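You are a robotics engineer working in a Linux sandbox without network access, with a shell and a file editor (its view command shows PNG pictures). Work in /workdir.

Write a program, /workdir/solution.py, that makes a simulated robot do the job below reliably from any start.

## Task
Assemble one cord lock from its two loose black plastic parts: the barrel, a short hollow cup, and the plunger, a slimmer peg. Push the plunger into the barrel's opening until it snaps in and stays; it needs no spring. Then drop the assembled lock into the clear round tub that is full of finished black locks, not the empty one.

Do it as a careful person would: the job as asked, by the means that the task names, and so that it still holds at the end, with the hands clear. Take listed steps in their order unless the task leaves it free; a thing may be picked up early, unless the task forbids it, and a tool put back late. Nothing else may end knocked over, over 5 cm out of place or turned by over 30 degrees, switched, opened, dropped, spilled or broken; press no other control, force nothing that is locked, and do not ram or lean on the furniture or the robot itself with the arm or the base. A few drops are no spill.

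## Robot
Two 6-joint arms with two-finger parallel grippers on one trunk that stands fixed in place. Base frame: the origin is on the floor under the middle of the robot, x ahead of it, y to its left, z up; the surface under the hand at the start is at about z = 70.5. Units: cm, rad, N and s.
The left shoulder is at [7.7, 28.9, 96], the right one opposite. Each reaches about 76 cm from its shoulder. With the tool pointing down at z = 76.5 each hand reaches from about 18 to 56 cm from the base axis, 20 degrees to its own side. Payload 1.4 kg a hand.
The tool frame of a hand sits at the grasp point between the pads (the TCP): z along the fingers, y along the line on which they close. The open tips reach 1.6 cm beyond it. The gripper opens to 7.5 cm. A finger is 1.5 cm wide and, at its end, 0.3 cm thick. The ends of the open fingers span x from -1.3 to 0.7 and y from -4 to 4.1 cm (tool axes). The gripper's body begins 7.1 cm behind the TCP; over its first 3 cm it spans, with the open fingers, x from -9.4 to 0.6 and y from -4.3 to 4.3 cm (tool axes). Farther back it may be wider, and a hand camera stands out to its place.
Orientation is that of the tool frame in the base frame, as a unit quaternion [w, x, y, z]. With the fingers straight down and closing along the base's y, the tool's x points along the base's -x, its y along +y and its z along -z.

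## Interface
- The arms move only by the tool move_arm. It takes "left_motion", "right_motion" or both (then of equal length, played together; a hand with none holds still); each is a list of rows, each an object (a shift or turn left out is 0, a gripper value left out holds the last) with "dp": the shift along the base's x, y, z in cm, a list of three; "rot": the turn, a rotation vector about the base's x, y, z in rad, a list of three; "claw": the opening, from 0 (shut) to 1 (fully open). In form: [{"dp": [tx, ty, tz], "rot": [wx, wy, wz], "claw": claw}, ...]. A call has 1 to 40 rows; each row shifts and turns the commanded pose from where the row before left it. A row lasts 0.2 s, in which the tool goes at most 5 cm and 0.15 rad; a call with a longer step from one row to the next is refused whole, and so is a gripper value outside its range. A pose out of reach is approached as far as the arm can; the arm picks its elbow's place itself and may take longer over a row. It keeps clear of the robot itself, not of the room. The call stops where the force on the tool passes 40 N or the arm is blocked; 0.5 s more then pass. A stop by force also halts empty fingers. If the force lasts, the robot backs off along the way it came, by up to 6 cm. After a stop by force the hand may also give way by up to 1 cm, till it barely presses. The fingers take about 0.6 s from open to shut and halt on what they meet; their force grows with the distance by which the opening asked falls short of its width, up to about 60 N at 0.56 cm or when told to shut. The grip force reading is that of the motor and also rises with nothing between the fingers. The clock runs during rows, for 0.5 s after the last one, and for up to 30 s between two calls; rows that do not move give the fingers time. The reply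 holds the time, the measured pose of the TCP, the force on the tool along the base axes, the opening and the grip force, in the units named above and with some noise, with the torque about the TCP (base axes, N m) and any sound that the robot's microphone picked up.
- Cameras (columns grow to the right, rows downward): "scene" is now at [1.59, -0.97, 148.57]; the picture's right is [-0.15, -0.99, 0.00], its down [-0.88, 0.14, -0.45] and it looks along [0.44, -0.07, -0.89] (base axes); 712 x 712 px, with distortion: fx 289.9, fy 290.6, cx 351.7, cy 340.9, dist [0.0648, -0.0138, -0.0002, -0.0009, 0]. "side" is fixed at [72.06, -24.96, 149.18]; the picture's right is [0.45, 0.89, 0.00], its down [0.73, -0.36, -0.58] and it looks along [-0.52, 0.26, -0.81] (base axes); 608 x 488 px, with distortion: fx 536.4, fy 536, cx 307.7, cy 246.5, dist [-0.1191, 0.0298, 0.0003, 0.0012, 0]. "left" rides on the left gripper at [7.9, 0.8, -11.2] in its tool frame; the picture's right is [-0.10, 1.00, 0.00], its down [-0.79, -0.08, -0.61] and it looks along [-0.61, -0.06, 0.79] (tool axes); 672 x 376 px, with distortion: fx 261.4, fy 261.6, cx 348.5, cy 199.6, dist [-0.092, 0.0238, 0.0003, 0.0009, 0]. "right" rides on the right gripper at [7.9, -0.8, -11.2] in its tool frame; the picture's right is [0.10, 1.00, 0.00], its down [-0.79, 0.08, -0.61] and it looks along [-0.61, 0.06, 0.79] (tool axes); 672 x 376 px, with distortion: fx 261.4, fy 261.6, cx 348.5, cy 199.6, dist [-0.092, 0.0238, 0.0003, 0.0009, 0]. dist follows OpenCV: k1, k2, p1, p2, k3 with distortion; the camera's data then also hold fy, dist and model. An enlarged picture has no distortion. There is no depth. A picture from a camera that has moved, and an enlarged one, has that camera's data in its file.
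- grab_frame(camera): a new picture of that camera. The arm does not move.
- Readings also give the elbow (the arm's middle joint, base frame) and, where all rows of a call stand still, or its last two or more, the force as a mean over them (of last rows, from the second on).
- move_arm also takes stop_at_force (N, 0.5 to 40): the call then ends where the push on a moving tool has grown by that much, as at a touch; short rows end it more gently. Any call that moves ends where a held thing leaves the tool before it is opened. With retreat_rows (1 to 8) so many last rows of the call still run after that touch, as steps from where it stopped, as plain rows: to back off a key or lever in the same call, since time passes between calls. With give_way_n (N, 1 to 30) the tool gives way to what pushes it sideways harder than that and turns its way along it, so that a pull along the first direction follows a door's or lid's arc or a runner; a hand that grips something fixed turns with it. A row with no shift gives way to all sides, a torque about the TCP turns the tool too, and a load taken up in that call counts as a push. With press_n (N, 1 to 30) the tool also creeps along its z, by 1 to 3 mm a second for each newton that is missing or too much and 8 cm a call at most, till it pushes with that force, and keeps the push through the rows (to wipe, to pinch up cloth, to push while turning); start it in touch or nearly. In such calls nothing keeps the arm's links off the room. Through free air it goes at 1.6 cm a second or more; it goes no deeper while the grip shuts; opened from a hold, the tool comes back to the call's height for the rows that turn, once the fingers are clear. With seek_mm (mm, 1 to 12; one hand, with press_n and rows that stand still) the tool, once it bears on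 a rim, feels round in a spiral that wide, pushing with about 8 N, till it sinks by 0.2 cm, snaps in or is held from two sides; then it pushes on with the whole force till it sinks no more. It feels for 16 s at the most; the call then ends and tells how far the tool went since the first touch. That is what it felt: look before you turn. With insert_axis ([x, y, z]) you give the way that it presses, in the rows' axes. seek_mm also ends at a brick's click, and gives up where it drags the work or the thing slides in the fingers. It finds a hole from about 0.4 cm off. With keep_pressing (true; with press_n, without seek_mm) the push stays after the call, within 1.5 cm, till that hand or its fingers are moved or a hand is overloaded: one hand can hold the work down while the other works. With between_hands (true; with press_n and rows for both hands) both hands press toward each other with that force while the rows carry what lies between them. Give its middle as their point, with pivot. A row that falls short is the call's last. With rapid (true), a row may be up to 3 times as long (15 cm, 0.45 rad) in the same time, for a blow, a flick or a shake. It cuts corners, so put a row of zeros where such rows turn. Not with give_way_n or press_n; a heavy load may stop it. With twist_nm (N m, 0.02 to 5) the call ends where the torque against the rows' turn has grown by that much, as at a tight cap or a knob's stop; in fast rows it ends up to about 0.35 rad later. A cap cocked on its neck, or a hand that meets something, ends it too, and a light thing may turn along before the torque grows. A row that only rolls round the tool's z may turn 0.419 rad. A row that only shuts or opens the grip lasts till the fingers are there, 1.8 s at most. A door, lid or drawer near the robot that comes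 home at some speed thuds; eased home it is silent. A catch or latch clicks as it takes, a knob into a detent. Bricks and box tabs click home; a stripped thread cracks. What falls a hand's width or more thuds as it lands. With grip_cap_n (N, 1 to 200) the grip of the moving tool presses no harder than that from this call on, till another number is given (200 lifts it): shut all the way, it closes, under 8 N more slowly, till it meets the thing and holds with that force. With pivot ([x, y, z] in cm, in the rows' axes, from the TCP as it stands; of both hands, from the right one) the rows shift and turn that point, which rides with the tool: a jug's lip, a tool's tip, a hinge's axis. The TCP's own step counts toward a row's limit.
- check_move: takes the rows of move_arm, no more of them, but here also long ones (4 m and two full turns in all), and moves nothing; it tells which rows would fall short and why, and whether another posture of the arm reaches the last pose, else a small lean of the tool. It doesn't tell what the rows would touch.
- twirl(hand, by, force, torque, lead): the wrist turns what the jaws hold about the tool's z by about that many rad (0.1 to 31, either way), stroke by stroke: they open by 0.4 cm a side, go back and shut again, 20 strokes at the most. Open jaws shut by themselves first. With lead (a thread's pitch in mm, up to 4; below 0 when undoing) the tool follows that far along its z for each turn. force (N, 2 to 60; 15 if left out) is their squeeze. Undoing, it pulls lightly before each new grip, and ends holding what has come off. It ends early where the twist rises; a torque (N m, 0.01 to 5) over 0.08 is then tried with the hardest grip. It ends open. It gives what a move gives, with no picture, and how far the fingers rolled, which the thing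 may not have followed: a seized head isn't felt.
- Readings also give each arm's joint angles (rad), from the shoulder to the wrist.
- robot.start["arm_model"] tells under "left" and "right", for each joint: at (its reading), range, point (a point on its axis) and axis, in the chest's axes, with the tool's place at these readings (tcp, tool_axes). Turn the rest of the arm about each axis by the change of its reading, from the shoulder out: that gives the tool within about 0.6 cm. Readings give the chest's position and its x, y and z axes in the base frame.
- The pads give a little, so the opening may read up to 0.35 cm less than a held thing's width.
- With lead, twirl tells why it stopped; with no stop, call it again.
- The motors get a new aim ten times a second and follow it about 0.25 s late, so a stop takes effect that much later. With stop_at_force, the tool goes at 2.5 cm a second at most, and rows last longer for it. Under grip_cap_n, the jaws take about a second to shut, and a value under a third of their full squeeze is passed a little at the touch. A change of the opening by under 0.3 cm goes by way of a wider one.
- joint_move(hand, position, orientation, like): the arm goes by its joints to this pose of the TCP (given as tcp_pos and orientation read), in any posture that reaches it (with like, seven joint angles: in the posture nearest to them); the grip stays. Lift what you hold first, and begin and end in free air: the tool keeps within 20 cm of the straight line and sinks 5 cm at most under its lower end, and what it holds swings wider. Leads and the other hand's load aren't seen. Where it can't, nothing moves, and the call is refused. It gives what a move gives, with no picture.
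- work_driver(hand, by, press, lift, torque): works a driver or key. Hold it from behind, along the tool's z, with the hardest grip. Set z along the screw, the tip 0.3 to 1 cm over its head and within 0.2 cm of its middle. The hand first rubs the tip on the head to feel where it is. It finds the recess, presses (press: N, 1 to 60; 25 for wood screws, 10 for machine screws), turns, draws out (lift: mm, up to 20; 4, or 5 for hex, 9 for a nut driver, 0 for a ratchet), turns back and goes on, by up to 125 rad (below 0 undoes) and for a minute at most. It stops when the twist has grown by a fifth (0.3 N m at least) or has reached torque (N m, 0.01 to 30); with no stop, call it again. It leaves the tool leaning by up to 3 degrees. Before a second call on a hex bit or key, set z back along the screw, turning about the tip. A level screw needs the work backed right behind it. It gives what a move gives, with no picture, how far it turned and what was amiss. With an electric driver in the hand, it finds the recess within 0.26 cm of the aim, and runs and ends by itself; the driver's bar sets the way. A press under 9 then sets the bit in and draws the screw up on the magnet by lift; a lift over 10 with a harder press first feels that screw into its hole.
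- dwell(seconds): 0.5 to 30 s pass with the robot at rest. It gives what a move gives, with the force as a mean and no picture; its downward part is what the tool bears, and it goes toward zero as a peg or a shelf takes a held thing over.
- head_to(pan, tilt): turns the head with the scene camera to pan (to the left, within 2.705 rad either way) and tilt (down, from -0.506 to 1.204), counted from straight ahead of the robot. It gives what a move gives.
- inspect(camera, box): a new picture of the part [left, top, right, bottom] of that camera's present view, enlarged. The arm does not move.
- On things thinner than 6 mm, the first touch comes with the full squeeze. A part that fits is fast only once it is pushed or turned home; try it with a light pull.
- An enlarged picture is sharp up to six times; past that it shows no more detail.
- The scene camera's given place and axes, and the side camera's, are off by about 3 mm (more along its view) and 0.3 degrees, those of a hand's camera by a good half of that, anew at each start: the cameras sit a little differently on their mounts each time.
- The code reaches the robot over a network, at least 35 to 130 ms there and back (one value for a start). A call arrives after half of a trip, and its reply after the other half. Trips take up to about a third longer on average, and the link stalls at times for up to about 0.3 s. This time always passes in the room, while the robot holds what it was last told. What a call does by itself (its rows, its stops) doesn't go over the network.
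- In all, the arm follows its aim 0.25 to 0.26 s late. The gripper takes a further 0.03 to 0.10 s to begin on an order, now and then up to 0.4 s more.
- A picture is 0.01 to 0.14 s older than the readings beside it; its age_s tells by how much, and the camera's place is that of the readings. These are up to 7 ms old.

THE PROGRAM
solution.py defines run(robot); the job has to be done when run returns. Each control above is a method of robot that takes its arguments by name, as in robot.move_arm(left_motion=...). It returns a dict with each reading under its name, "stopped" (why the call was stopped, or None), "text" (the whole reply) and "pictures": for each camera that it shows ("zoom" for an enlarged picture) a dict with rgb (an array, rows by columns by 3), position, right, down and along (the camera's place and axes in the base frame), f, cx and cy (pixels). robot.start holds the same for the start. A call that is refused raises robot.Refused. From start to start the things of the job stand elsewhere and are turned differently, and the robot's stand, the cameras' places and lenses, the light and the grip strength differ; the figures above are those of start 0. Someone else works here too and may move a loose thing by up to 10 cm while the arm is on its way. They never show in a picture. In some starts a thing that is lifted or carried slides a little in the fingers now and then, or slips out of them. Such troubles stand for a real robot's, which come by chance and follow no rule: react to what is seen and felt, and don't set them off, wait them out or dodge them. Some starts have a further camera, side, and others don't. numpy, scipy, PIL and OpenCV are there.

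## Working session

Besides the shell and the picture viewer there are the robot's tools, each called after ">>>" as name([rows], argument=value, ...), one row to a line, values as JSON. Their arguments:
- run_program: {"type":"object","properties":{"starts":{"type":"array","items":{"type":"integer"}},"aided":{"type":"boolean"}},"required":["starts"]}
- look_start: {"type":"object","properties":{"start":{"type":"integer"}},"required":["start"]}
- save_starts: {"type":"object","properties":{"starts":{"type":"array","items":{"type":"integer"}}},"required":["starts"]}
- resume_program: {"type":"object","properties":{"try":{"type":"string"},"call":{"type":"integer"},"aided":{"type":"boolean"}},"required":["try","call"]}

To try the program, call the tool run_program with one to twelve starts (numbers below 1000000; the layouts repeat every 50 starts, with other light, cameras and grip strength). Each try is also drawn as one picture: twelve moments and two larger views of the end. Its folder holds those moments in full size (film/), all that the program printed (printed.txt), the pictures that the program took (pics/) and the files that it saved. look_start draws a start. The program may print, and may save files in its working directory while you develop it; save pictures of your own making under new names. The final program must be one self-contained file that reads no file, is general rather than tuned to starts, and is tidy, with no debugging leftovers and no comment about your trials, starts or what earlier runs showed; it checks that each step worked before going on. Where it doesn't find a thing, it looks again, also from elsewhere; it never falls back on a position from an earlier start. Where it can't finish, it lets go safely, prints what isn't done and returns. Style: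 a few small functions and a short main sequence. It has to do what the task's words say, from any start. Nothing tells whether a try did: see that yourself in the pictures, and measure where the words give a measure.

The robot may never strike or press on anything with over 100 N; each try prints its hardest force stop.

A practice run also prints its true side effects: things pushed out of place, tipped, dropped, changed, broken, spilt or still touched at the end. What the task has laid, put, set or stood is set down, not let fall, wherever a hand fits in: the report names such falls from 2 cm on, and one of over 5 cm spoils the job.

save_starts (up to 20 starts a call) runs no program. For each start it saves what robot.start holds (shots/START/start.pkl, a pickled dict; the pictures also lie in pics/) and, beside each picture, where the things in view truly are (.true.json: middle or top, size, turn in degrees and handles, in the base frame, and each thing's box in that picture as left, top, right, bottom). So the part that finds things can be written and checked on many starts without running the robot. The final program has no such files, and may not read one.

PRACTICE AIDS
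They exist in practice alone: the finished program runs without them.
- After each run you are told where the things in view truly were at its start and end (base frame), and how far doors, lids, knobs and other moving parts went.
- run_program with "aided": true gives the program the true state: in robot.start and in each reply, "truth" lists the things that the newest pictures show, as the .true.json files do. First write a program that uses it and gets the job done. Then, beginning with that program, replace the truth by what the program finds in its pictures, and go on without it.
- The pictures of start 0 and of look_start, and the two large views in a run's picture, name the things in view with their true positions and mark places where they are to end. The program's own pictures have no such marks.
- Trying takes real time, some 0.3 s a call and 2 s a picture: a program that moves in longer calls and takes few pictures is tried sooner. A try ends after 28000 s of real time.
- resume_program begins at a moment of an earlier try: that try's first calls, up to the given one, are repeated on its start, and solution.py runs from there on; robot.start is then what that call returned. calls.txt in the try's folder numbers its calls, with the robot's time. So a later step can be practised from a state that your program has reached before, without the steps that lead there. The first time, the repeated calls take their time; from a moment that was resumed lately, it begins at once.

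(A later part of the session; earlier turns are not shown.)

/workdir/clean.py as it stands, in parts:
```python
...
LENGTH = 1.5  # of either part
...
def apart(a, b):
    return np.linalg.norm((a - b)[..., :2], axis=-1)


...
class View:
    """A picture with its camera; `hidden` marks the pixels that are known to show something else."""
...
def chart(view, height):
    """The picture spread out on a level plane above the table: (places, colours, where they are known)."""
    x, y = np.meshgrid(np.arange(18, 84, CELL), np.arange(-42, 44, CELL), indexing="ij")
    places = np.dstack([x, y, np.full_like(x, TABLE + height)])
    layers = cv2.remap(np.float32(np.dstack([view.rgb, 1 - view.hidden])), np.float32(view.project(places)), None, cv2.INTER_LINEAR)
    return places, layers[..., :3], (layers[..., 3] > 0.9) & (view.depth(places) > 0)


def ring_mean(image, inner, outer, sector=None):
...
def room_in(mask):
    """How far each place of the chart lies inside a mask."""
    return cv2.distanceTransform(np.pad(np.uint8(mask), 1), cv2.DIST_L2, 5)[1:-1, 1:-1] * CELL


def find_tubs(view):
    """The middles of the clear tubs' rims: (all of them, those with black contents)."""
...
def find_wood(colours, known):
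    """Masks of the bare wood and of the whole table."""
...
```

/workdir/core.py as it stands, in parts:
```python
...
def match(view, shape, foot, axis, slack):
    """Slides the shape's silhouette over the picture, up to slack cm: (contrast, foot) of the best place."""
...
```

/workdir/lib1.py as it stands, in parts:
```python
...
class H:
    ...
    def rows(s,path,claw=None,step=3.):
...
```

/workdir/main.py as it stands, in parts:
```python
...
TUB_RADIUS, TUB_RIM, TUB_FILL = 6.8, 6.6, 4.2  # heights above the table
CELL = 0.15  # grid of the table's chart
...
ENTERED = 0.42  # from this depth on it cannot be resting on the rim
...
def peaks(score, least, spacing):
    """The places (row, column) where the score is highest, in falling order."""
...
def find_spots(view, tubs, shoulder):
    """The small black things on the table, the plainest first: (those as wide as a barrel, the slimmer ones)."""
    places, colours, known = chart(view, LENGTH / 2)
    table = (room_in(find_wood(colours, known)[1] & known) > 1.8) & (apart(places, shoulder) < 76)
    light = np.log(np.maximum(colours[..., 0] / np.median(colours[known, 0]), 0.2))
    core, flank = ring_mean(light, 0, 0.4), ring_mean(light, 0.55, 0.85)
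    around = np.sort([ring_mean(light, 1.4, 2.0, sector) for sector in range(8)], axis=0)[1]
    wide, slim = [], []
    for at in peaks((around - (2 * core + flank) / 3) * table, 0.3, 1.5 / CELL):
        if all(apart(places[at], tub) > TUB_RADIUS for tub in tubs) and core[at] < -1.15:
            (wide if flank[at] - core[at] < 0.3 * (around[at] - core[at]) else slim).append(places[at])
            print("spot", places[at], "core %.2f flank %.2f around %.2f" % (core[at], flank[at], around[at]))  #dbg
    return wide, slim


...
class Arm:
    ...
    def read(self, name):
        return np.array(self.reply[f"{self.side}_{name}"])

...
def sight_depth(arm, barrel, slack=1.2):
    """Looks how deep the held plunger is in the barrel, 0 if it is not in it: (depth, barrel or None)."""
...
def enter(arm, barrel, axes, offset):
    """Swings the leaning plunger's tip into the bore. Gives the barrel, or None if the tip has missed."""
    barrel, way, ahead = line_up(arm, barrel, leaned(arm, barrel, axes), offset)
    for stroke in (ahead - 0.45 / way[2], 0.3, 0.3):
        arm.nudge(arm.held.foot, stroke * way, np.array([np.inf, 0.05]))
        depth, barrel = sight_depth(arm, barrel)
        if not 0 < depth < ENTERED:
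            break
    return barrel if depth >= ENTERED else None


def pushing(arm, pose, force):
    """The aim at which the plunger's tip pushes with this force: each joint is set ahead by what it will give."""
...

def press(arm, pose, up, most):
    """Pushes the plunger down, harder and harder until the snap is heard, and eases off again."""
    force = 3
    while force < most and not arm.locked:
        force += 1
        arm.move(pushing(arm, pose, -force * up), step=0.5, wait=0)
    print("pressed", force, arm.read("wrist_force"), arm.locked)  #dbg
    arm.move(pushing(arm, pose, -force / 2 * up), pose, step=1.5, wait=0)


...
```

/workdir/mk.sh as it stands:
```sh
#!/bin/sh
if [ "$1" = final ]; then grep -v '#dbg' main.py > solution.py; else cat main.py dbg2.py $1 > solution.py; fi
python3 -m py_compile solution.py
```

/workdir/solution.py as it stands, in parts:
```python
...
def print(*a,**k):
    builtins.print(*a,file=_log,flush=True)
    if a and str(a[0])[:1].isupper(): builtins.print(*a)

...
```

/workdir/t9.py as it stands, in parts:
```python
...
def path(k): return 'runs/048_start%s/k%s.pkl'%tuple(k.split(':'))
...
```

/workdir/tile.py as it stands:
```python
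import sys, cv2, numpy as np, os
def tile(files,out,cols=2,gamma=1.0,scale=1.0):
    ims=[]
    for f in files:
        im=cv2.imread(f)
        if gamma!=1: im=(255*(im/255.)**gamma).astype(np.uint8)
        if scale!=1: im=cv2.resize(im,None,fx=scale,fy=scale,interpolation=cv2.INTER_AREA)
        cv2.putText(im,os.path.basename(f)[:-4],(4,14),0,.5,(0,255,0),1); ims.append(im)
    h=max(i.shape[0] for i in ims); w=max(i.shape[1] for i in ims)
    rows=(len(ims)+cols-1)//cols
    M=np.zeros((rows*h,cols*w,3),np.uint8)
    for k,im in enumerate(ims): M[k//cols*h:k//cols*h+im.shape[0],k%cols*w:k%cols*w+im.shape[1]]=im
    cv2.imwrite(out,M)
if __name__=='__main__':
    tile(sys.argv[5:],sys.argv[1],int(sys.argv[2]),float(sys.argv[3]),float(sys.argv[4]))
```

>>> run_program(starts=[5021,5022,5023,5024,5025,5026,5027,5028,5029,5030,5031,5032])

```text
start 5021: the program ran to its end; ended at 113 s after 78 calls; force stops 0; side effects: none; picture: runs/061_start5021/film.png
truly, at the start (base frame, cm): lock barrel middle [38.1, 10.9, 71.2], turned 77.0 degrees; tub of cord locks middle [40.0, -15.7, 73.8], turned -91.0 degrees; lock plunger middle [54.5, -5.0, 71.2], turned -90.0 degrees; empty clear tub middle [56.2, -20.5, 73.8], turned -90.0 degrees; bag of springs middle [35.4, -45.2, 71.7]
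truly, at the end (base frame, cm): lock barrel middle [39.3, -12.6, 75.3], turned -16.0 degrees; tub of cord locks middle [40.0, -15.7, 73.8], turned -91.0 degrees; bag of springs middle [35.4, -45.2, 71.7]; tally count key middle [40.6, -67.7, 72.6], slid to -0.0 (shut 0.0, open 0.2); tally counter middle [42.0, -68.5, 71.5], turned -90.0 degrees; kitchen scale tare button middle [56.9, -44.0, 72.4], slid to -0.0 (shut 0.0, open 0.2)
truly, parts that move: tally count key slides from 0 (shut) to 2 (open) mm: -0 at the start, -0 to -0 on the way, -0 at the end; tally reset key slides from 0 (shut) to 2 (open) mm: -0 at the start, -0 to -0 on the way, -0 at the end; kitchen scale tare button slides from 0 (shut) to 2 (open) mm: -0 at the start, -0 to -0 on the way, -0 at the end; lock spring coils slides from 0 (shut) to 7 (open) mm: 0 at the start, 0 to 0 on the way, 0 at the end
Settle 0.59
Done: the lock is in the tub of finished locks.

start 5022: the program ran to its end; ended at 115 s after 82 calls; force stops 0; side effects: none; picture: runs/061_start5022/film.png
truly, at the start (base frame, cm): lock barrel middle [59.8, 0.0, 71.2], turned 129.0 degrees; tub of cord locks middle [38.0, -24.3, 73.8], turned 38.0 degrees; bag of springs middle [40.4, -45.2, 71.7]; empty clear tub middle [61.2, -20.5, 73.8], turned -90.0 degrees; lock plunger middle [59.5, -5.0, 71.2], turned -90.0 degrees; kitchen scale tare button middle [61.9, -44.0, 72.4], slid to -0.0 (shut 0.0, open 0.2)
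truly, at the end (base frame, cm): lock barrel middle [37.9, -19.5, 73.8], turned -47.0 degrees; tub of cord locks middle [38.0, -24.3, 73.8], turned 38.0 degrees; bag of springs middle [40.4, -45.2, 71.7]; tally count key middle [45.6, -67.7, 72.6], slid to -0.0 (shut 0.0, open 0.2); tally reset key middle [46.8, -69.9, 72.6], slid to -0.0 (shut 0.0, open 0.2); tally counter middle [47.0, -68.5, 71.5], turned -90.0 degrees; lock plunger middle [37.6, -19.5, 73.0], turned 167.0 degrees
truly, parts that move: kitchen scale tare button slides from 0 (shut) to 2 (open) mm: -0 at the start, -0 to -0 on the way, -0 at the end; tally count key slides from 0 (shut) to 2 (open) mm: -0 at the start, -0 to -0 on the way, -0 at the end; tally reset key slides from 0 (shut) to 2 (open) mm: -0 at the start, -0 to -0 on the way, -0 at the end; lock spring coils slides from 0 (shut) to 7 (open) mm: 0 at the start, 0 to 0 on the way, 0 at the end
Settle 0.39
Done: the lock is in the tub of finished locks.

start 5023: the program ran to its end; ended at 128 s after 96 calls; force stops 0; side effects: none; picture: runs/061_start5023/film.png
truly, at the start (base frame, cm): lock barrel middle [51.6, 7.4, 71.2], turned -180.0 degrees; tub of cord locks middle [42.5, -14.5, 73.8], turned -143.0 degrees; empty clear tub middle [61.2, -20.5, 73.8], turned -90.0 degrees; lock plunger middle [59.5, -5.0, 71.2], turned -90.0 degrees; bag of springs middle [40.4, -45.2, 71.7]; kitchen scale tare button middle [61.9, -44.0, 72.4], slid to -0.0 (shut 0.0, open 0.2)
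truly, at the end (base frame, cm): lock barrel middle [40.4, -13.1, 75.4], turned 109.0 degrees; tub of cord locks middle [42.5, -14.5, 73.8], turned -143.0 degrees; bag of springs middle [40.4, -45.2, 71.7]; tally count key middle [45.6, -67.7, 72.6], slid to -0.0 (shut 0.0, open 0.2); tally counter middle [47.0, -68.5, 71.5], turned -90.0 degrees
truly, parts that move: kitchen scale tare button slides from 0 (shut) to 2 (open) mm: -0 at the start, -0 to -0 on the way, -0 at the end; tally count key slides from 0 (shut) to 2 (open) mm: -0 at the start, -0 to -0 on the way, -0 at the end; lock spring coils slides from 0 (shut) to 7 (open) mm: 0 at the start, 0 to 0 on the way, 0 at the end
Settle 0.54
Done: the lock is in the tub of finished locks.

start 5024: the program ran to its end; ended at 122 s after 94 calls; force stops 0; side effects: none; picture: runs/061_start5024/film.png
truly, at the start (base frame, cm): lock barrel middle [44.4, 19.3, 71.2], turned 159.0 degrees; tub of cord locks middle [42.6, -16.3, 73.8], turned -161.0 degrees; bag of springs middle [45.4, -40.2, 71.7]; empty clear tub middle [66.2, -15.5, 73.8], turned -90.0 degrees; lock plunger middle [64.5, 0.0, 71.2], turned -90.0 degrees
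truly, at the end (base frame, cm): lock barrel middle [39.0, -15.4, 74.9], turned 120.0 degrees; tub of cord locks middle [42.6, -16.3, 73.8], turned -161.0 degrees; bag of springs middle [45.4, -40.2, 71.7]; tally count key middle [50.6, -62.7, 72.6], slid to -0.0 (shut 0.0, open 0.2); tally counter middle [52.0, -63.5, 71.5], turned -90.0 degrees; lock plunger middle [38.3, -15.7, 74.7], turned 17.0 degrees
truly, parts that move: tally count key slides from 0 (shut) to 2 (open) mm: -0 at the start, -0 to -0 on the way, -0 at the end; tally reset key slides from 0 (shut) to 2 (open) mm: -0 at the start, -0 to -0 on the way, -0 at the end; kitchen scale tare button slides from 0 (shut) to 2 (open) mm: -0 at the start, -0 to -0 on the way, -0 at the end; lock spring coils slides from 0 (shut) to 7 (open) mm: 0 at the start, 0 to 0 on the way, 0 at the end
Settle 0.28
Done: the lock is in the tub of finished locks.

start 5025: the program ran to its end; ended at 227 s after 164 calls; force stops 0; side effects: none; picture: runs/061_start5025/film.png
truly, at the start (base frame, cm): lock barrel middle [61.2, 9.1, 71.2], turned 29.0 degrees; tub of cord locks middle [38.1, -11.5, 73.8], turned 91.0 degrees; empty clear tub middle [61.2, -20.5, 73.8], turned -90.0 degrees; lock plunger middle [59.5, -5.0, 71.2], turned -90.0 degrees; bag of springs middle [40.4, -45.2, 71.7]
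truly, at the end (base frame, cm): lock barrel middle [37.7, -7.7, 74.1], turned -32.0 degrees; tub of cord locks middle [38.1, -11.5, 73.8], turned 91.0 degrees; bag of springs middle [40.4, -45.2, 71.7]; tally count key middle [45.6, -67.7, 72.6], slid to -0.0 (shut 0.0, open 0.2); tally counter middle [47.0, -68.5, 71.5], turned -90.0 degrees
truly, parts that move: tally count key slides from 0 (shut) to 2 (open) mm: -0 at the start, -0 to -0 on the way, -0 at the end; tally reset key slides from 0 (shut) to 2 (open) mm: -0 at the start, -0 to -0 on the way, -0 at the end; kitchen scale tare button slides from 0 (shut) to 2 (open) mm: -0 at the start, -0 to -0 on the way, -0 at the end; lock spring coils slides from 0 (shut) to 7 (open) mm: 0 at the start, 0 to 0 on the way, 0 at the end
MISS 0.06
Settle 3.49
Settle 3.21
Settle 3.89
Settle 8.59
Settle 0.36
Done: the lock is in the tub of finished locks.

start 5026: the program ran to its end; ended at 114 s after 89 calls; force stops 0; side effects: none; picture: runs/061_start5026/film.png
truly, at the start (base frame, cm): lock barrel middle [48.7, 2.5, 71.2], turned -176.0 degrees; tub of cord locks middle [37.8, -9.2, 73.8], turned -106.0 degrees; bag of springs middle [40.4, -40.2, 71.7]; empty clear tub middle [61.2, -15.5, 73.8], turned -90.0 degrees; lock plunger middle [59.5, 0.0, 71.2], turned -90.0 degrees; kitchen scale tare button middle [61.9, -39.0, 72.4], slid to -0.0 (shut 0.0, open 0.2)
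truly, at the end (base frame, cm): lock barrel middle [35.9, -7.6, 75.5], turned 98.0 degrees; tub of cord locks middle [37.8, -9.2, 73.8], turned -106.0 degrees; bag of springs middle [40.4, -40.2, 71.7]; tally count key middle [45.6, -62.7, 72.6], slid to -0.0 (shut 0.0, open 0.2); tally counter middle [47.0, -63.5, 71.5], turned -90.0 degrees
truly, parts that move: kitchen scale tare button slides from 0 (shut) to 2 (open) mm: -0 at the start, -0 to -0 on the way, -0 at the end; tally count key slides from 0 (shut) to 2 (open) mm: -0 at the start, -0 to -0 on the way, -0 at the end; tally reset key slides from 0 (shut) to 2 (open) mm: -0 at the start, -0 to -0 on the way, -0 at the end; lock spring coils slides from 0 (shut) to 7 (open) mm: 0 at the start, 0 to 0 on the way, 0 at the end
Settle 0.48
Done: the lock is in the tub of finished locks.

start 5027: the program ran to its end; ended at 137 s after 112 calls; force stops 0; side effects: none; picture: runs/061_start5027/film.png
truly, at the start (base frame, cm): lock barrel middle [55.4, 1.5, 71.2], turned -158.0 degrees; tub of cord locks middle [42.8, -10.9, 73.8], turned -116.0 degrees; bag of springs middle [45.4, -40.2, 71.7]; lock plunger middle [64.5, 0.0, 71.2], turned -90.0 degrees; empty clear tub middle [66.2, -15.5, 73.8], turned -90.0 degrees
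truly, at the end (base frame, cm): lock barrel middle [40.8, -6.5, 75.4], turned 110.0 degrees; tub of cord locks middle [42.8, -10.9, 73.8], turned -116.0 degrees; bag of springs middle [45.4, -40.2, 71.7]; tally count key middle [50.6, -62.7, 72.6], slid to -0.0 (shut 0.0, open 0.2); tally counter middle [52.0, -63.5, 71.5], turned -90.0 degrees
truly, parts that move: tally count key slides from 0 (shut) to 2 (open) mm: -0 at the start, -0 to -0 on the way, -0 at the end; tally reset key slides from 0 (shut) to 2 (open) mm: -0 at the start, -0 to -0 on the way, -0 at the end; kitchen scale tare button slides from 0 (shut) to 2 (open) mm: -0 at the start, -0 to -0 on the way, -0 at the end; lock spring coils slides from 0 (shut) to 7 (open) mm: 0 at the start, 0 to 0 on the way, 0 at the end
Settle 0.66
Done: the lock is in the tub of finished locks.

start 5028: the program ran to its end; ended at 108 s after 74 calls; force stops 0; side effects: none; picture: runs/061_start5028/film.png
truly, at the start (base frame, cm): lock barrel middle [38.1, 3.6, 71.2], turned -98.0 degrees; tub of cord locks middle [43.7, -10.0, 73.8], turned 125.0 degrees; bag of springs middle [40.4, -40.2, 71.7]; empty clear tub middle [61.2, -15.5, 73.8], turned -90.0 degrees; lock plunger middle [59.5, 0.0, 71.2], turned -90.0 degrees
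truly, at the end (base frame, cm): lock barrel middle [41.1, -6.7, 74.3], turned -150.0 degrees; tub of cord locks middle [43.7, -10.0, 73.8], turned 125.0 degrees; bag of springs middle [40.4, -40.2, 71.7]; tally count key middle [45.6, -62.7, 72.6], slid to -0.0 (shut 0.0, open 0.2); tally counter middle [47.0, -63.5, 71.5], turned -90.0 degrees
truly, parts that move: tally count key slides from 0 (shut) to 2 (open) mm: -0 at the start, -0 to -0 on the way, -0 at the end; tally reset key slides from 0 (shut) to 2 (open) mm: -0 at the start, -0 to -0 on the way, -0 at the end; kitchen scale tare button slides from 0 (shut) to 2 (open) mm: -0 at the start, -0 to -0 on the way, -0 at the end; lock spring coils slides from 0 (shut) to 7 (open) mm: 0 at the start, 0 to 0 on the way, 0 at the end
Settle 0.76
Done: the lock is in the tub of finished locks.

start 5029: the program ran to its end; ended at 123 s after 94 calls; force stops 0; side effects: none; picture: runs/061_start5029/film.png
truly, at the start (base frame, cm): lock barrel middle [44.0, 4.3, 71.2], turned -108.0 degrees; tub of cord locks middle [38.8, -17.1, 73.8], turned -161.0 degrees; empty clear tub middle [56.2, -15.5, 73.8], turned -90.0 degrees; bag of springs middle [35.4, -40.2, 71.7]; lock plunger middle [54.5, 0.0, 71.2], turned -90.0 degrees; kitchen scale tare button middle [56.9, -39.0, 72.4], slid to -0.0 (shut 0.0, open 0.2)
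truly, at the end (base frame, cm): lock barrel middle [38.7, -12.5, 74.7], turned -168.0 degrees; tub of cord locks middle [38.8, -17.1, 73.8], turned -161.0 degrees; bag of springs middle [35.4, -40.2, 71.7]; tally count key middle [40.6, -62.7, 72.6], slid to -0.0 (shut 0.0, open 0.2); tally counter middle [42.0, -63.5, 71.5], turned -90.0 degrees
truly, parts that move: kitchen scale tare button slides from 0 (shut) to 2 (open) mm: -0 at the start, -0 to -0 on the way, -0 at the end; tally count key slides from 0 (shut) to 2 (open) mm: -0 at the start, -0 to -0 on the way, -0 at the end; tally reset key slides from 0 (shut) to 2 (open) mm: -0 at the start, -0 to -0 on the way, -0 at the end; lock spring coils slides from 0 (shut) to 7 (open) mm: 0 at the start, 0 to 0 on the way, 0 at the end
Settle 0.20
Done: the lock is in the tub of finished locks.

start 5030: the program ran to its end; ended at 150 s after 104 calls; force stops 0; side effects: none; picture: runs/061_start5030/film.png
truly, at the start (base frame, cm): lock barrel middle [47.1, 4.1, 71.2], turned -146.0 degrees; tub of cord locks middle [40.4, -10.7, 73.8], turned 70.0 degrees; lock plunger middle [59.5, 5.0, 71.2], turned -90.0 degrees; bag of springs middle [40.4, -35.2, 71.7]
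truly, at the end (base frame, cm): lock barrel middle [38.4, -6.9, 74.4], turned -96.0 degrees; tub of cord locks middle [40.4, -10.7, 73.8], turned 70.0 degrees; tally count key middle [45.6, -57.7, 72.6], slid to -0.0 (shut 0.0, open 0.2); bag of springs middle [40.4, -35.2, 71.7]; tally counter middle [47.0, -58.5, 71.5], turned -90.0 degrees
truly, parts that move: tally count key slides from 0 (shut) to 2 (open) mm: -0 at the start, -0 to -0 on the way, -0 at the end; tally reset key slides from 0 (shut) to 2 (open) mm: -0 at the start, -0 to -0 on the way, -0 at the end; lock spring coils slides from 0 (shut) to 7 (open) mm: 0 at the start, 0 to 0 on the way, 0 at the end; kitchen scale tare button slides from 0 (shut) to 2 (open) mm: -0 at the start, -0 to -0 on the way, -0 at the end
Trying again: no plunger is to be seen within reach.
Trying again: no plunger is to be seen within reach.
Settle 0.20
Done: the lock is in the tub of finished locks.

start 5031: the program ran to its end; ended at 128 s after 111 calls; force stops 0; side effects: none; picture: runs/061_start5031/film.png
truly, at the start (base frame, cm): lock barrel middle [48.1, 4.9, 71.2], turned -115.0 degrees; tub of cord locks middle [36.1, -14.9, 73.8], turned 152.0 degrees; bag of springs middle [40.4, -40.2, 71.7]; empty clear tub middle [61.2, -15.5, 73.8], turned -90.0 degrees; lock plunger middle [59.5, 0.0, 71.2], turned -90.0 degrees
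truly, at the end (base frame, cm): lock barrel middle [31.6, -12.6, 74.4], turned 14.0 degrees; tub of cord locks middle [36.1, -14.9, 73.8], turned 152.0 degrees; bag of springs middle [40.4, -40.2, 71.7]; tally count key middle [45.6, -62.7, 72.6], slid to -0.0 (shut 0.0, open 0.2); tally counter middle [47.0, -63.5, 71.5], turned -90.0 degrees; lock plunger middle [32.1, -13.0, 73.8], turned -17.0 degrees
truly, parts that move: tally count key slides from 0 (shut) to 2 (open) mm: -0 at the start, -0 to -0 on the way, -0 at the end; tally reset key slides from 0 (shut) to 2 (open) mm: -0 at the start, -0 to -0 on the way, -0 at the end; kitchen scale tare button slides from 0 (shut) to 2 (open) mm: -0 at the start, -0 to -0 on the way, -0 at the end; lock spring coils slides from 0 (shut) to 7 (open) mm: 0 at the start, 0 to 0 on the way, 0 at the end
Settle 0.32
Done: the lock is in the tub of finished locks.

start 5032: the program ran to its end; ended at 119 s after 94 calls; force stops 0; side effects: none; picture: runs/061_start5032/film.png
truly, at the start (base frame, cm): lock barrel middle [53.3, 5.0, 71.2], turned 107.0 degrees; tub of cord locks middle [43.9, -20.0, 73.8], turned 62.0 degrees; bag of springs middle [40.4, -40.2, 71.7]; empty clear tub middle [61.2, -15.5, 73.8], turned -90.0 degrees; kitchen scale tare button middle [61.9, -39.0, 72.4], slid to -0.0 (shut 0.0, open 0.2); lock plunger middle [59.5, 0.0, 71.2], turned -90.0 degrees
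truly, at the end (base frame, cm): lock barrel middle [45.6, -16.2, 74.5], turned -29.0 degrees; tub of cord locks middle [43.9, -20.0, 73.8], turned 62.0 degrees; bag of springs middle [40.4, -40.2, 71.7]; tally count key middle [45.6, -62.7, 72.6], slid to -0.0 (shut 0.0, open 0.2); tally counter middle [47.0, -63.5, 71.5], turned -90.0 degrees
truly, parts that move: kitchen scale tare button slides from 0 (shut) to 2 (open) mm: -0 at the start, -0 to -0 on the way, -0 at the end; tally count key slides from 0 (shut) to 2 (open) mm: -0 at the start, -0 to -0 on the way, -0 at the end; tally reset key slides from 0 (shut) to 2 (open) mm: -0 at the start, -0 to -0 on the way, -0 at the end; lock spring coils slides from 0 (shut) to 7 (open) mm: 0 at the start, 0 to 0 on the way, 0 at the end
Settle 0.38
Done: the lock is in the tub of finished locks.
```

```bash
cd /workdir && grep -v "^ held" runs/061_start5030/log.txt | cut -c1-150 | head -18; echo; grep -v "^ m\|^ held" runs/061_start5025/log.txt | cut -c1-130 | head -24; ls runs/061_start5030/pics | grep zoom.png | head -8 | tr '\n' ' '; python3 - <<'E'
import cv2,glob,numpy as np
d='runs/061_start5030/'
z=sorted(glob.glob(d+'pics/*zoom.png'))
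a=cv2.imread(z[1]); b=cv2.imread(d+'d001_m.jpg'); c=cv2.imread(d+'d003_m.jpg')
M=np.zeros((756,712+672,3),np.uint8); M[:712,:712]=a; M[:378,712:]=b; M[378:,712:]=c
cv2.imwrite('/tmp/a.png',M)
E
```

```text
tip [ 0.12 -0.   -0.27] 0.010940491563292545
spot [46.65  4.65 71.25] core -1.55 flank -1.39 around -0.03
spot [ 46.8  -12.15  71.25] core -1.25 flank -0.79 around -0.77
 m1 1.00 barrel [47.12  3.48 70.83] [-0.   0.3 57.3] score 1.106 margin 0.041
Trying again: no plunger is to be seen within reach.
spot [46.65  4.65 71.25] core -1.54 flank -1.39 around -0.04
spot [ 46.8  -12.15  71.25] core -1.25 flank -0.79 around -0.77
 m2 0.99 barrel [47.08  3.5  70.85] [ 0.1  0.4 57.3] score 1.105 margin 0.039
Trying again: no plunger is to be seen within reach.
spot [47.1   3.9  71.25] core -1.51 flank -1.17 around -0.05
spot [59.85  4.8  71.25] core -1.42 flank -0.59 around -0.03
spot [ 41.1  -20.55  71.25] core -1.48 flank -1.27 around -0.81
spot [ 48.   -12.45  71.25] core -1.28 flank -1.37 around -0.77
spot [ 46.65 -15.    71.25] core -1.61 flank -1.49 around -1.18
spot [ 61.65 -21.45  71.25] core -1.61 flank -1.40 around -1.21
 m3 1.00 plunger [59.76  4.66 70.8 ] [-0.4  0.8 57.3] score 1.143 margin 0.179
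 m4 0.95 plunger [59.67  4.66 70.73] [-0.6  0.7 57.3] score 1.079 
 m5 0.87 plunger [59.58  4.68 70.83] [-1.6  1.4 57.3] score 1.109 

tip [-0.2  -0.09  0.22] 0.0014845597496301044
spot [58.8  -5.25 71.25] core -1.39 flank -0.41 around 0.01
spot [60.6   8.85 71.25] core -1.51 flank -1.34 around -0.76
grip miss [-0.29  0.18 -1.71] calls 7
grip miss [-0.08  0.05  0.25] calls 12
grip miss [ 0.02 -0.01 -0.06] calls 19
lean 0.29505321175891386
entry ahead 0.564 radial -0.583 side 0.381 calls 24 [ 1.06 -0.11  2.58]
entry ahead 0.247 radial -0.367 side 0.061 calls 32 [ 1.06 -0.11  2.57]
entry ahead 0.555 radial 0.046 side 0.044 calls 36 [ 1.07 -0.11  2.56]
entry ahead 0.588 radial 0.135 side 0.041 calls 37 [ 1.08 -0.11  2.54]
entry ahead 0.923 radial 0.049 side -0.097 calls 56 [ 1.08 -0.11  2.55]
entry ahead 0.305 radial 0.043 side -0.057 calls 61 [ 1.08 -0.1   2.54]
entry ahead 0.295 radial 0.018 side -0.054 calls 62 [ 1.09 -0.11  2.53]
entry ahead 0.297 radial 0.049 side -0.055 calls 63 [ 1.09 -0.1   2.52]
entry ahead 0.287 radial 0.028 side -0.054 calls 64 [ 1.09 -0.1   2.52]
entry ahead 0.295 radial 0.077 side -0.059 calls 65 [ 1.09 -0.1   2.53]
entry ahead 0.285 radial 0.080 side 0.021 calls 66 [ 1.1  -0.1   2.52]
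depth 0.651 far -0.392 aside 0.002 share 0.88 angle 9.1 [ 0.06  0.01 -0.09]
MISS 0.06
lean 0.28548617974660695
entry ahead 1.163 radial -0.279 side 0.079 calls 74 [ 1.06 -0.11  2.57]
entry ahead 0.348 radial -0.217 side 0.020 calls 83 [ 1.08 -0.1   2.55]
entry ahead 0.310 radial -0.045 side 0.030 calls 85 [ 1.08 -0.1   2.54]
005_zoom.png 008_zoom.png 011_zoom.png 016_zoom.png 019_zoom.png 024_zoom.png 026_zoom.png 029_zoom.png 
```

View /tmp/a.png

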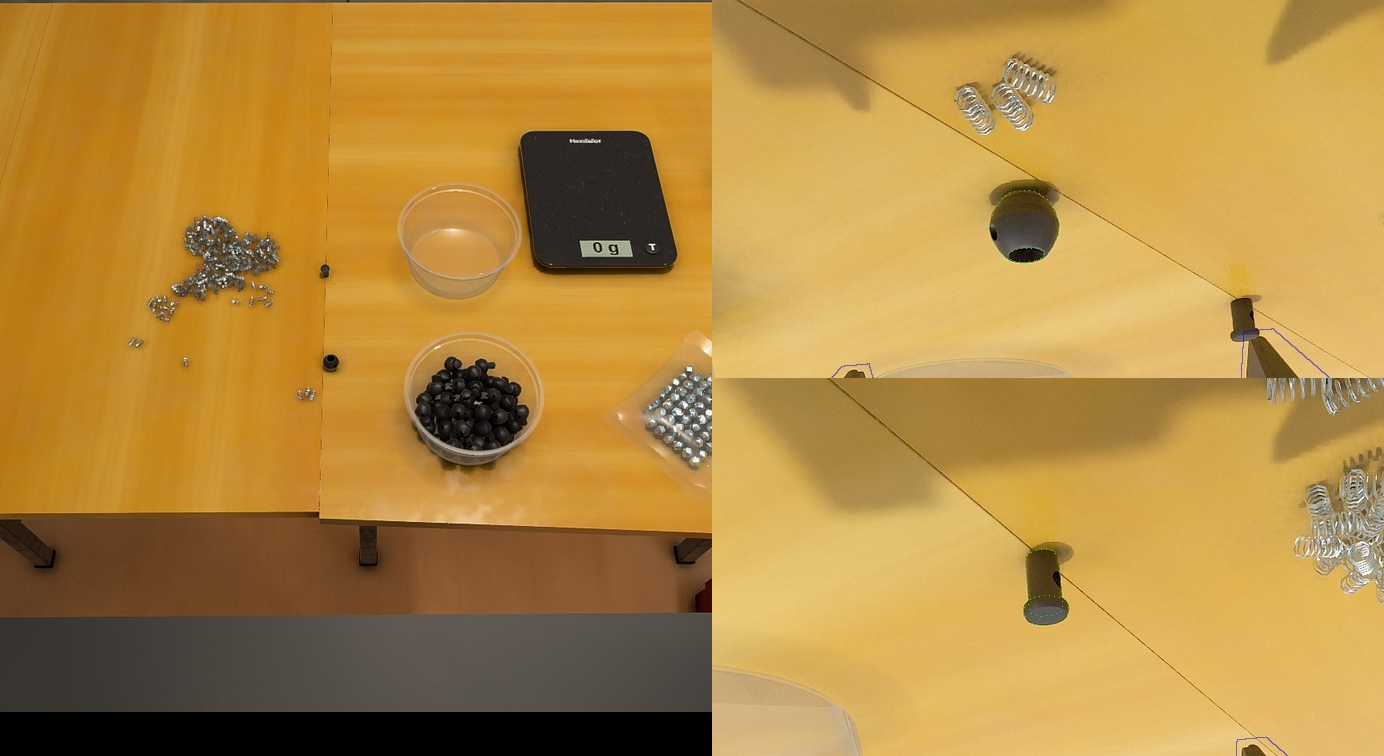

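```bash
cd /workdir && ./mk.sh final && cp solution.py clean.py && ./mk.sh && cat > t20.py <<'E'
import json,sys,numpy as np,cv2
from clean import *
def load(f):
    p=json.load(open(f+'.json')); p['rgb']=cv2.imread(f+'.png')[...,::-1].copy(); return View(p)
if __name__=='__main__':
    v=load('runs/061_start5030/pics/008_zoom')
    tubs,full=find_tubs(v); print(tubs,full)
    places, colours, known = chart(v, LENGTH / 2)
    wood,hull=find_wood(colours, known)
    table = (room_in(hull & known) > 1.8)
    light = np.log(np.maximum(colours[..., 0] / np.median(colours[known, 0]), 0.2))
    core, flank = ring_mean(light, 0, 0.4), ring_mean(light, 0.55, 0.85)
    around = np.sort([ring_mean(light, 1.4, 2.0, sector) for sector in range(8)], axis=0)[1]
    m=apart(places,np.array([59.3,5.3,0]))<2
    k=np.argmin(np.where(m,core,9)); at=np.unravel_index(k,core.shape)
    print(places[at],core[at],flank[at],around[at],table[at])
    cv2.imwrite('/tmp/a.png',np.hstack([np.uint8(colours[...,::-1]),np.dstack([wood*120+hull*120]*3)])[::-1,::-1])
E
python3 t20.py
```

```text
[array([60.75, -9.75, 77.1 ]), array([ 40.2, -10.2,  77.1])] [array([ 40.2, -10.2,  77.1])]
[59.7   5.7  71.25] -1.2373729 -0.2857366 -0.101261854 True
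```

View /tmp/a.png

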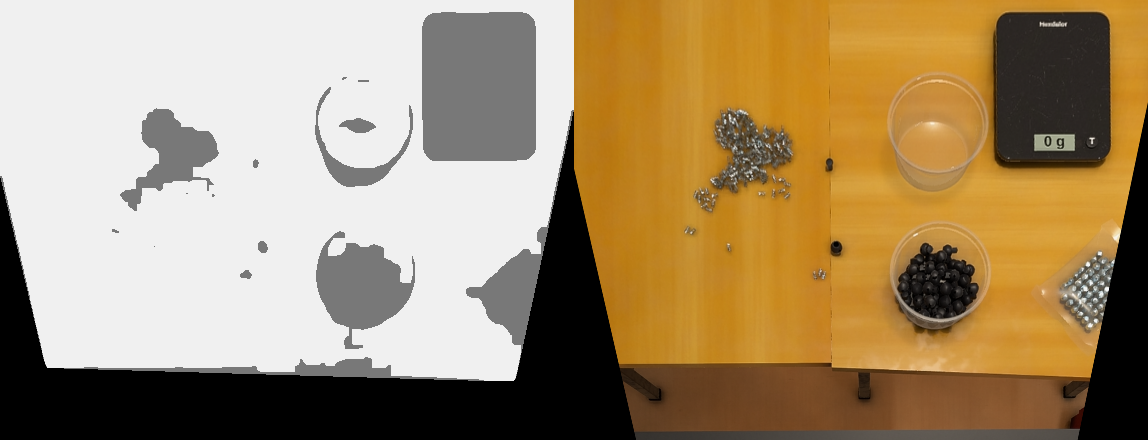

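```bash
cd /workdir && cat > t21.py <<'E'
import glob,json,numpy as np,os
from t20 import *
sh=np.array([7.7,28.9,96]); rows=[]; seen=set()
for d in sorted(glob.glob('runs/0[4-6]*_start*'))[::-1]:
    s=d.split('start')[1]
    if s in seen: continue
    z=[f[:-5] for f in sorted(glob.glob(d+'/pics/*zoom.json')) if json.load(open(f))['position'][2]>140]
    if len(z)<2 or not os.path.exists(d+'/log.txt') or 'FAULT' in open(d+'/log.txt').read(): continue
    seen.add(s)
    for tag,f in (('first',z[0]),('last',z[-1])):
        v=load(f); tubs,full=find_tubs(v)
        places, colours, known = chart(v, LENGTH / 2)
        table = (room_in(find_wood(colours, known)[1] & known) > 1.8) & (apart(places, sh) < 76)
        light = np.log(np.maximum(colours[..., 0] / np.median(colours[known, 0]), 0.2))
        core, flank = ring_mean(light, 0, 0.4), ring_mean(light, 0.55, 0.85)
        around = np.sort([ring_mean(light, 1.4, 2.0, sector) for sector in range(8)], axis=0)[1]
        sc=(around - (2 * core + flank) / 3) * table
        for at in peaks(sc, 0.2, 1.5 / CELL):
            dt=min([apart(places[at], tub) for tub in tubs]+[99])
            if dt>TUB_RADIUS and core[at]<-.7:
                p=places[at]; pl=min(np.hypot(p[0]-x,p[1]-y) for x in (54.3,59.3,64.3) for y in (-5,0,5))<1.2
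                wide=flank[at] - core[at] < 0.3 * (around[at] - core[at])
                rows.append((s,tag,p[0],p[1],core[at],flank[at],around[at],sc[at],dt,pl,wide))
import pickle; pickle.dump(rows,open('t21.pkl','wb')); print(len(seen))
P=[r for r in rows if r[1]=='first' and r[9] and not r[10]]
print('plunger',len(P),'core',np.sort([r[4] for r in P])[-8:].round(2),'score',np.sort([r[7] for r in P])[:8].round(2))
F=[r for r in rows if r[1]=='last']
for r in sorted(F,key=lambda r:r[4])[:22]: print(r[0],np.round(r[2:9],2),r[10])
print(len(F))
E
time python3 t21.py
```

```text
69
plunger 68 core [-1.33 -1.33 -1.33 -1.32 -1.31 -1.3  -1.28 -1.12] score [0.93 1.02 1.03 1.03 1.03 1.04 1.04 1.04]
2009 [34.95 10.05 -1.57 -1.41 -0.05  1.47 21.75] True
136 [41.25 21.45 -1.56 -1.05 -0.08  1.31 26.74] False
5017 [ 52.05 -21.3   -1.54  -1.36  -1.26   0.22   7.08] False
2021 [46.65 36.15 -1.5  -1.44 -1.19  0.29 52.69] True
2021 [45.6  33.45 -1.48 -0.88 -0.66  0.63 49.88] False
136 [49.2  33.9  -1.47 -0.78 -0.06  1.18 39.68] False
1032 [ 51.45 -22.8   -1.43  -0.64  -0.75   0.42   7.19] False
2009 [ 5.790e+01 -4.350e+00 -1.400e+00 -3.900e-01  1.000e-02  1.080e+00
  1.555e+01] False
5032 [ 51.   -22.65  -1.38  -0.69  -0.81   0.34   7.05] False
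5011 [ 43.5  -19.65  -1.36  -0.75  -0.9    0.26   7.11] False
1016 [ 47.7  -27.75  -1.3   -0.72  -0.63   0.48   7.31] False
1011 [ 44.25 -19.35  -1.26  -0.69  -0.78   0.29   7.18] False
5030 [ 46.8  -12.15  -1.25  -0.74  -0.77   0.31   6.88] False
5016 [ 47.55 -27.9   -1.23  -0.7   -0.6    0.46   7.45] False
1022 [ 45.3  -25.95  -1.21  -0.63  -0.58   0.43   7.31] False
5022 [ 45.15 -26.55  -1.2   -0.61  -0.58   0.43   7.5 ] False
5021 [ 46.65 -16.95  -1.15  -0.67  -0.74   0.24   7.03] False
2021 [ 46.35 -17.4   -1.14  -0.74  -0.78   0.23   7.03] False
1037 [ 57.75 -19.65  -1.14  -0.69  -0.69   0.3    7.42] False
5008 [ 46.05 -16.8   -1.14  -0.7   -0.72   0.27   7.03] False
5023 [61.35  6.15 -1.13 -0.73 -0.78  0.22 26.7 ] False
1011 [63.9  12.15 -1.1  -0.72 -0.75  0.22 27.45] False
208
real	0m26.740s
user	0m25.309s
sys	0m0.892s
```

```bash
cd /workdir && python3 - <<'E'
import pickle,numpy as np
rows=pickle.load(open('t21.pkl','rb'))
F=[r for r in rows if r[4]>-1.15 and r[8]>7.8]
for r in sorted(F,key=lambda r:-r[7])[:8]: print(r[0],r[1],np.round(r[2:9],2),r[9],r[10])
E
```

```text
5030 first [ 5.925e+01  5.700e+00 -1.120e+00 -5.800e-01 -1.000e-02  9.300e-01
  1.552e+01] True False
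5020 last [56.7  15.6  -0.8  -0.69 -0.38  0.38 31.3 ] False True
1019 last [60.75 13.05 -0.97 -0.7  -0.54  0.34 29.01] False False
5010 first [61.8  13.05 -1.02 -0.52 -0.52  0.34 29.42] False False
1019 first [60.75 13.05 -0.96 -0.7  -0.54  0.33 29.01] False False
5010 last [61.65 13.05 -1.   -0.6  -0.54  0.33 29.39] False False
3013 first [63.   12.3  -1.01 -0.68 -0.58  0.33 22.53] False False
5016 first [56.4  11.4  -0.78 -0.54 -0.38  0.32 32.56] False False
```

```bash
cd /workdir && python3 - <<'E'
s=open('main.py').read()
def rep(a,b):
    global s
    assert s.count(a)==1,(a,s.count(a))
    s=s.replace(a,b)
rep('''    wide, slim = [], []
    for at in peaks((around - (2 * core + flank) / 3) * table, 0.3, 1.5 / CELL):
        if all(apart(places[at], tub) > TUB_RADIUS for tub in tubs) and core[at] < -1.15:
''','''    contrast, wide, slim = (around - (2 * core + flank) / 3) * table, [], []
    for at in peaks(contrast, 0.3, 1.5 / CELL):
        if all(apart(places[at], tub) > TUB_RADIUS + 0.8 for tub in tubs) and (core[at] < -1.15 or contrast[at] > 0.65):
''')
open('main.py','w').write(s)
E
grep -n -B3 -A6 "^depth" runs/061_start5025/log.txt | cut -c1-130 | head -14
```

```text
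60- held [ 1.1  -0.1   2.52] [-0.66 -0.   -0.75] width 0.94 h 1.02
61-entry ahead 0.285 radial 0.080 side 0.021 calls 66 [ 1.1  -0.1   2.52]
62- m31 0.97 barrel [61.03  8.88 70.92] [-0.7  0.7 57.3] score 0.979 
63:depth 0.651 far -0.392 aside 0.002 share 0.88 angle 9.1 [ 0.06  0.01 -0.09]
64- m33 0.67 barrel [60.29  9.16 70.84] [ 0.   1.8 57.3] score 0.667 
65- m34 0.00 score 0.000 
66-MISS 0.06
67- m35 0.97 plunger [58.71  9.86 74.56] [ 3.6 -0.9 57.2] score 1.114 
68- held [ 1.08 -0.11  2.55] [-0.66 -0.   -0.76] width 0.94 h 1.03
69- m36 0.91 barrel [59.47  9.5  70.46] [-0.6  1.2 57.3] score 0.968 
--
81- held [ 1.08 -0.1   2.54] [-0.66 -0.01 -0.75] width 0.94 h 1.02
82-entry ahead 0.310 radial -0.045 side 0.030 calls 85 [ 1.08 -0.1   2.54]
83- m43 1.00 barrel [58.82  9.89 70.97] [-2.1  0.7 57.3] score 1.042 
```

```bash
cd /workdir && d=runs/061_start5025; python3 tile.py /tmp/a.png 2 1.0 0.9 $d/d031_m.jpg $d/d032_d.jpg $d/d033_m.jpg $d/d036_m.jpg; python3 - <<'E'
import glob,re,numpy as np
S=[]
for f in sorted(glob.glob('/workdir/runs/0[4-6]*/log.txt')):
    L=open(f).read().split('\n')
    k=[i for i,l in enumerate(L) if l.startswith('pressed')]
    for i in k:
        m=[l for l in L[max(0,i-4):i] if l.startswith(' m')]
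        if m and 'barrel' in m[-1]: S.append((float(m[-1].split()[1]),float(m[-1].split('score')[1].split()[0])))
S=np.array(S); print(len(S),np.sort(S[:,0])[:12],np.sort(S[:,1])[:12])
E
```

```text
Traceback (most recent call last):
  File "<stdin>", line 8, in <module>
IndexError: list index out of range
```

View /tmp/a.png

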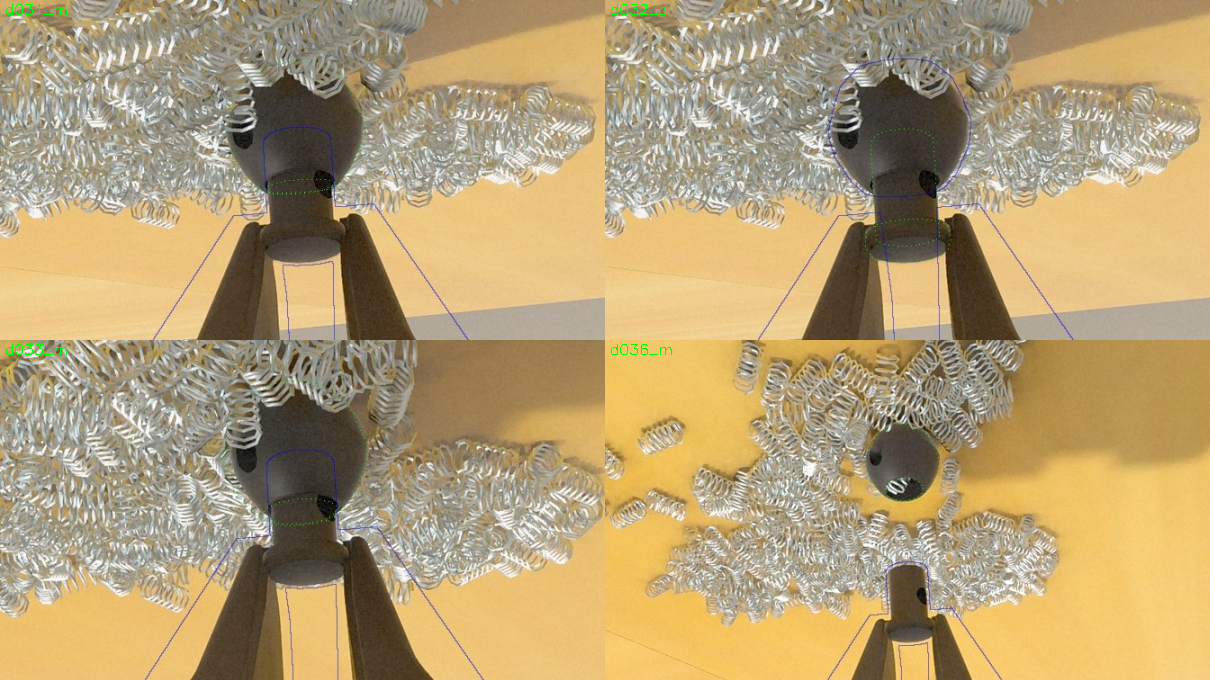

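```bash
cd /workdir && python3 - <<'E'
import glob,re,numpy as np
from tile import tile
files=[];post=[]
for f in sorted(glob.glob('/workdir/runs/0[5-6]*/log.txt')):
    L=open(f).read().split('\n')
    for i,l in enumerate(L):
        m=re.match(r' m(\d+) (\d\.\d\d) (\w+) .*score (\S+)',l)
        if m and .5<float(m[2])<=.705 and abs(float(m[4])-float(m[2]))<.006:
            print(f.split('/')[-2],l[:110]); files.append(f[:-7]+'d%03d_m.jpg'%int(m[1]))
        if l.startswith('MISS'):
            print('   MISS',f.split('/')[-2],[x[:30] for x in L[max(0,i-9):i] if x.startswith(('depth','pressed'))])
tile(files[:12],'/tmp/a.png',4,1.0,0.5)
E
```

```text
053_start2009  m8 0.51 plunger [58.9  -4.96 71.28] [ 14.5 -55.    7.2] score 0.509 
   MISS 053_start2021 ['depth 0.793 far -0.976 aside 0']
053_start2021  m28 0.60 barrel [36.65 10.59 70.86] [-0.6  0.6 57.3] score 0.599 
   MISS 053_start2021 []
   MISS 055_start4023 ['depth 0.271 far -0.774 aside 0', 'depth 0.325 far -0.850 aside 0']
055_start4023  m41 0.67 barrel [52.    7.73 70.12] [-1.7  3.7 57.2] score 0.669 
   MISS 055_start4030 ['depth 0.974 far -1.431 aside -']
055_start4030  m20 0.70 barrel [47.19  3.5  70.75] [-1.1  0.8 57.3] score 0.698 
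   MISS 055_start4034 ['depth 0.580 far -0.267 aside 0', 'depth 0.391 far -0.189 aside 0']
   MISS 056_start5001 ['depth 0.120 far -0.412 aside 0', 'depth 0.168 far -0.661 aside 0', 'depth 0.228 far -0.526 aside -']
061_start5025  m33 0.67 barrel [60.29  9.16 70.84] [ 0.   1.8 57.3] score 0.667 
   MISS 061_start5025 ['depth 0.651 far -0.392 aside 0']
```

View /tmp/a.png

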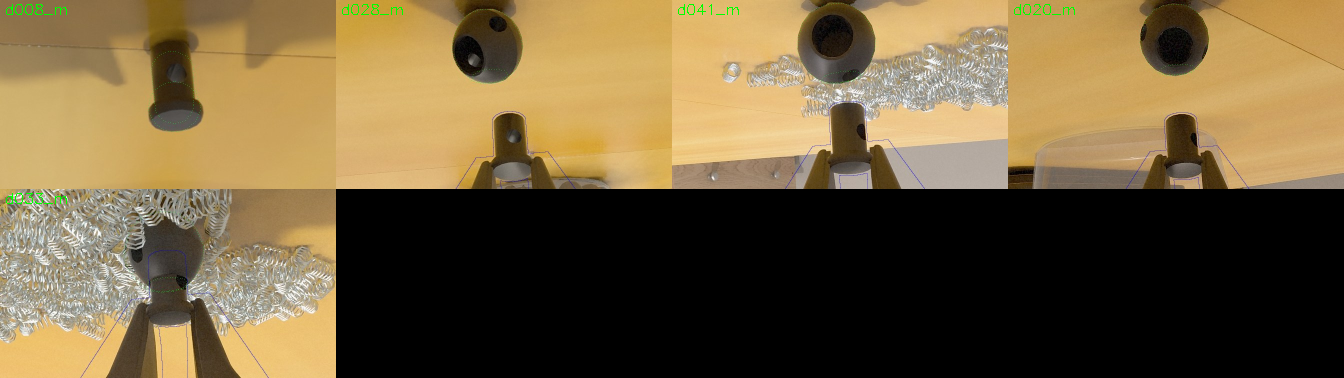

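```bash
cd /workdir && python3 - <<'E'
s=open('main.py').read()
def rep(a,b):
    global s
    assert s.count(a)==1,(a,s.count(a))
    s=s.replace(a,b)
rep('''        depth, barrel = sight_depth(arm, barrel)
        if depth < ENTERED - 0.1:
            return
        press(arm, pose, up, most)
        if arm.locked:
            return
''','''        press(arm, pose, up, most)
        if arm.locked:
            return
        depth, barrel = sight_depth(arm, barrel)
        if depth < ENTERED - 0.1:
            return
''')
open('main.py','w').write(s)
E
./mk.sh; cp main.py main_v7.py
```

```text
(no output)
```

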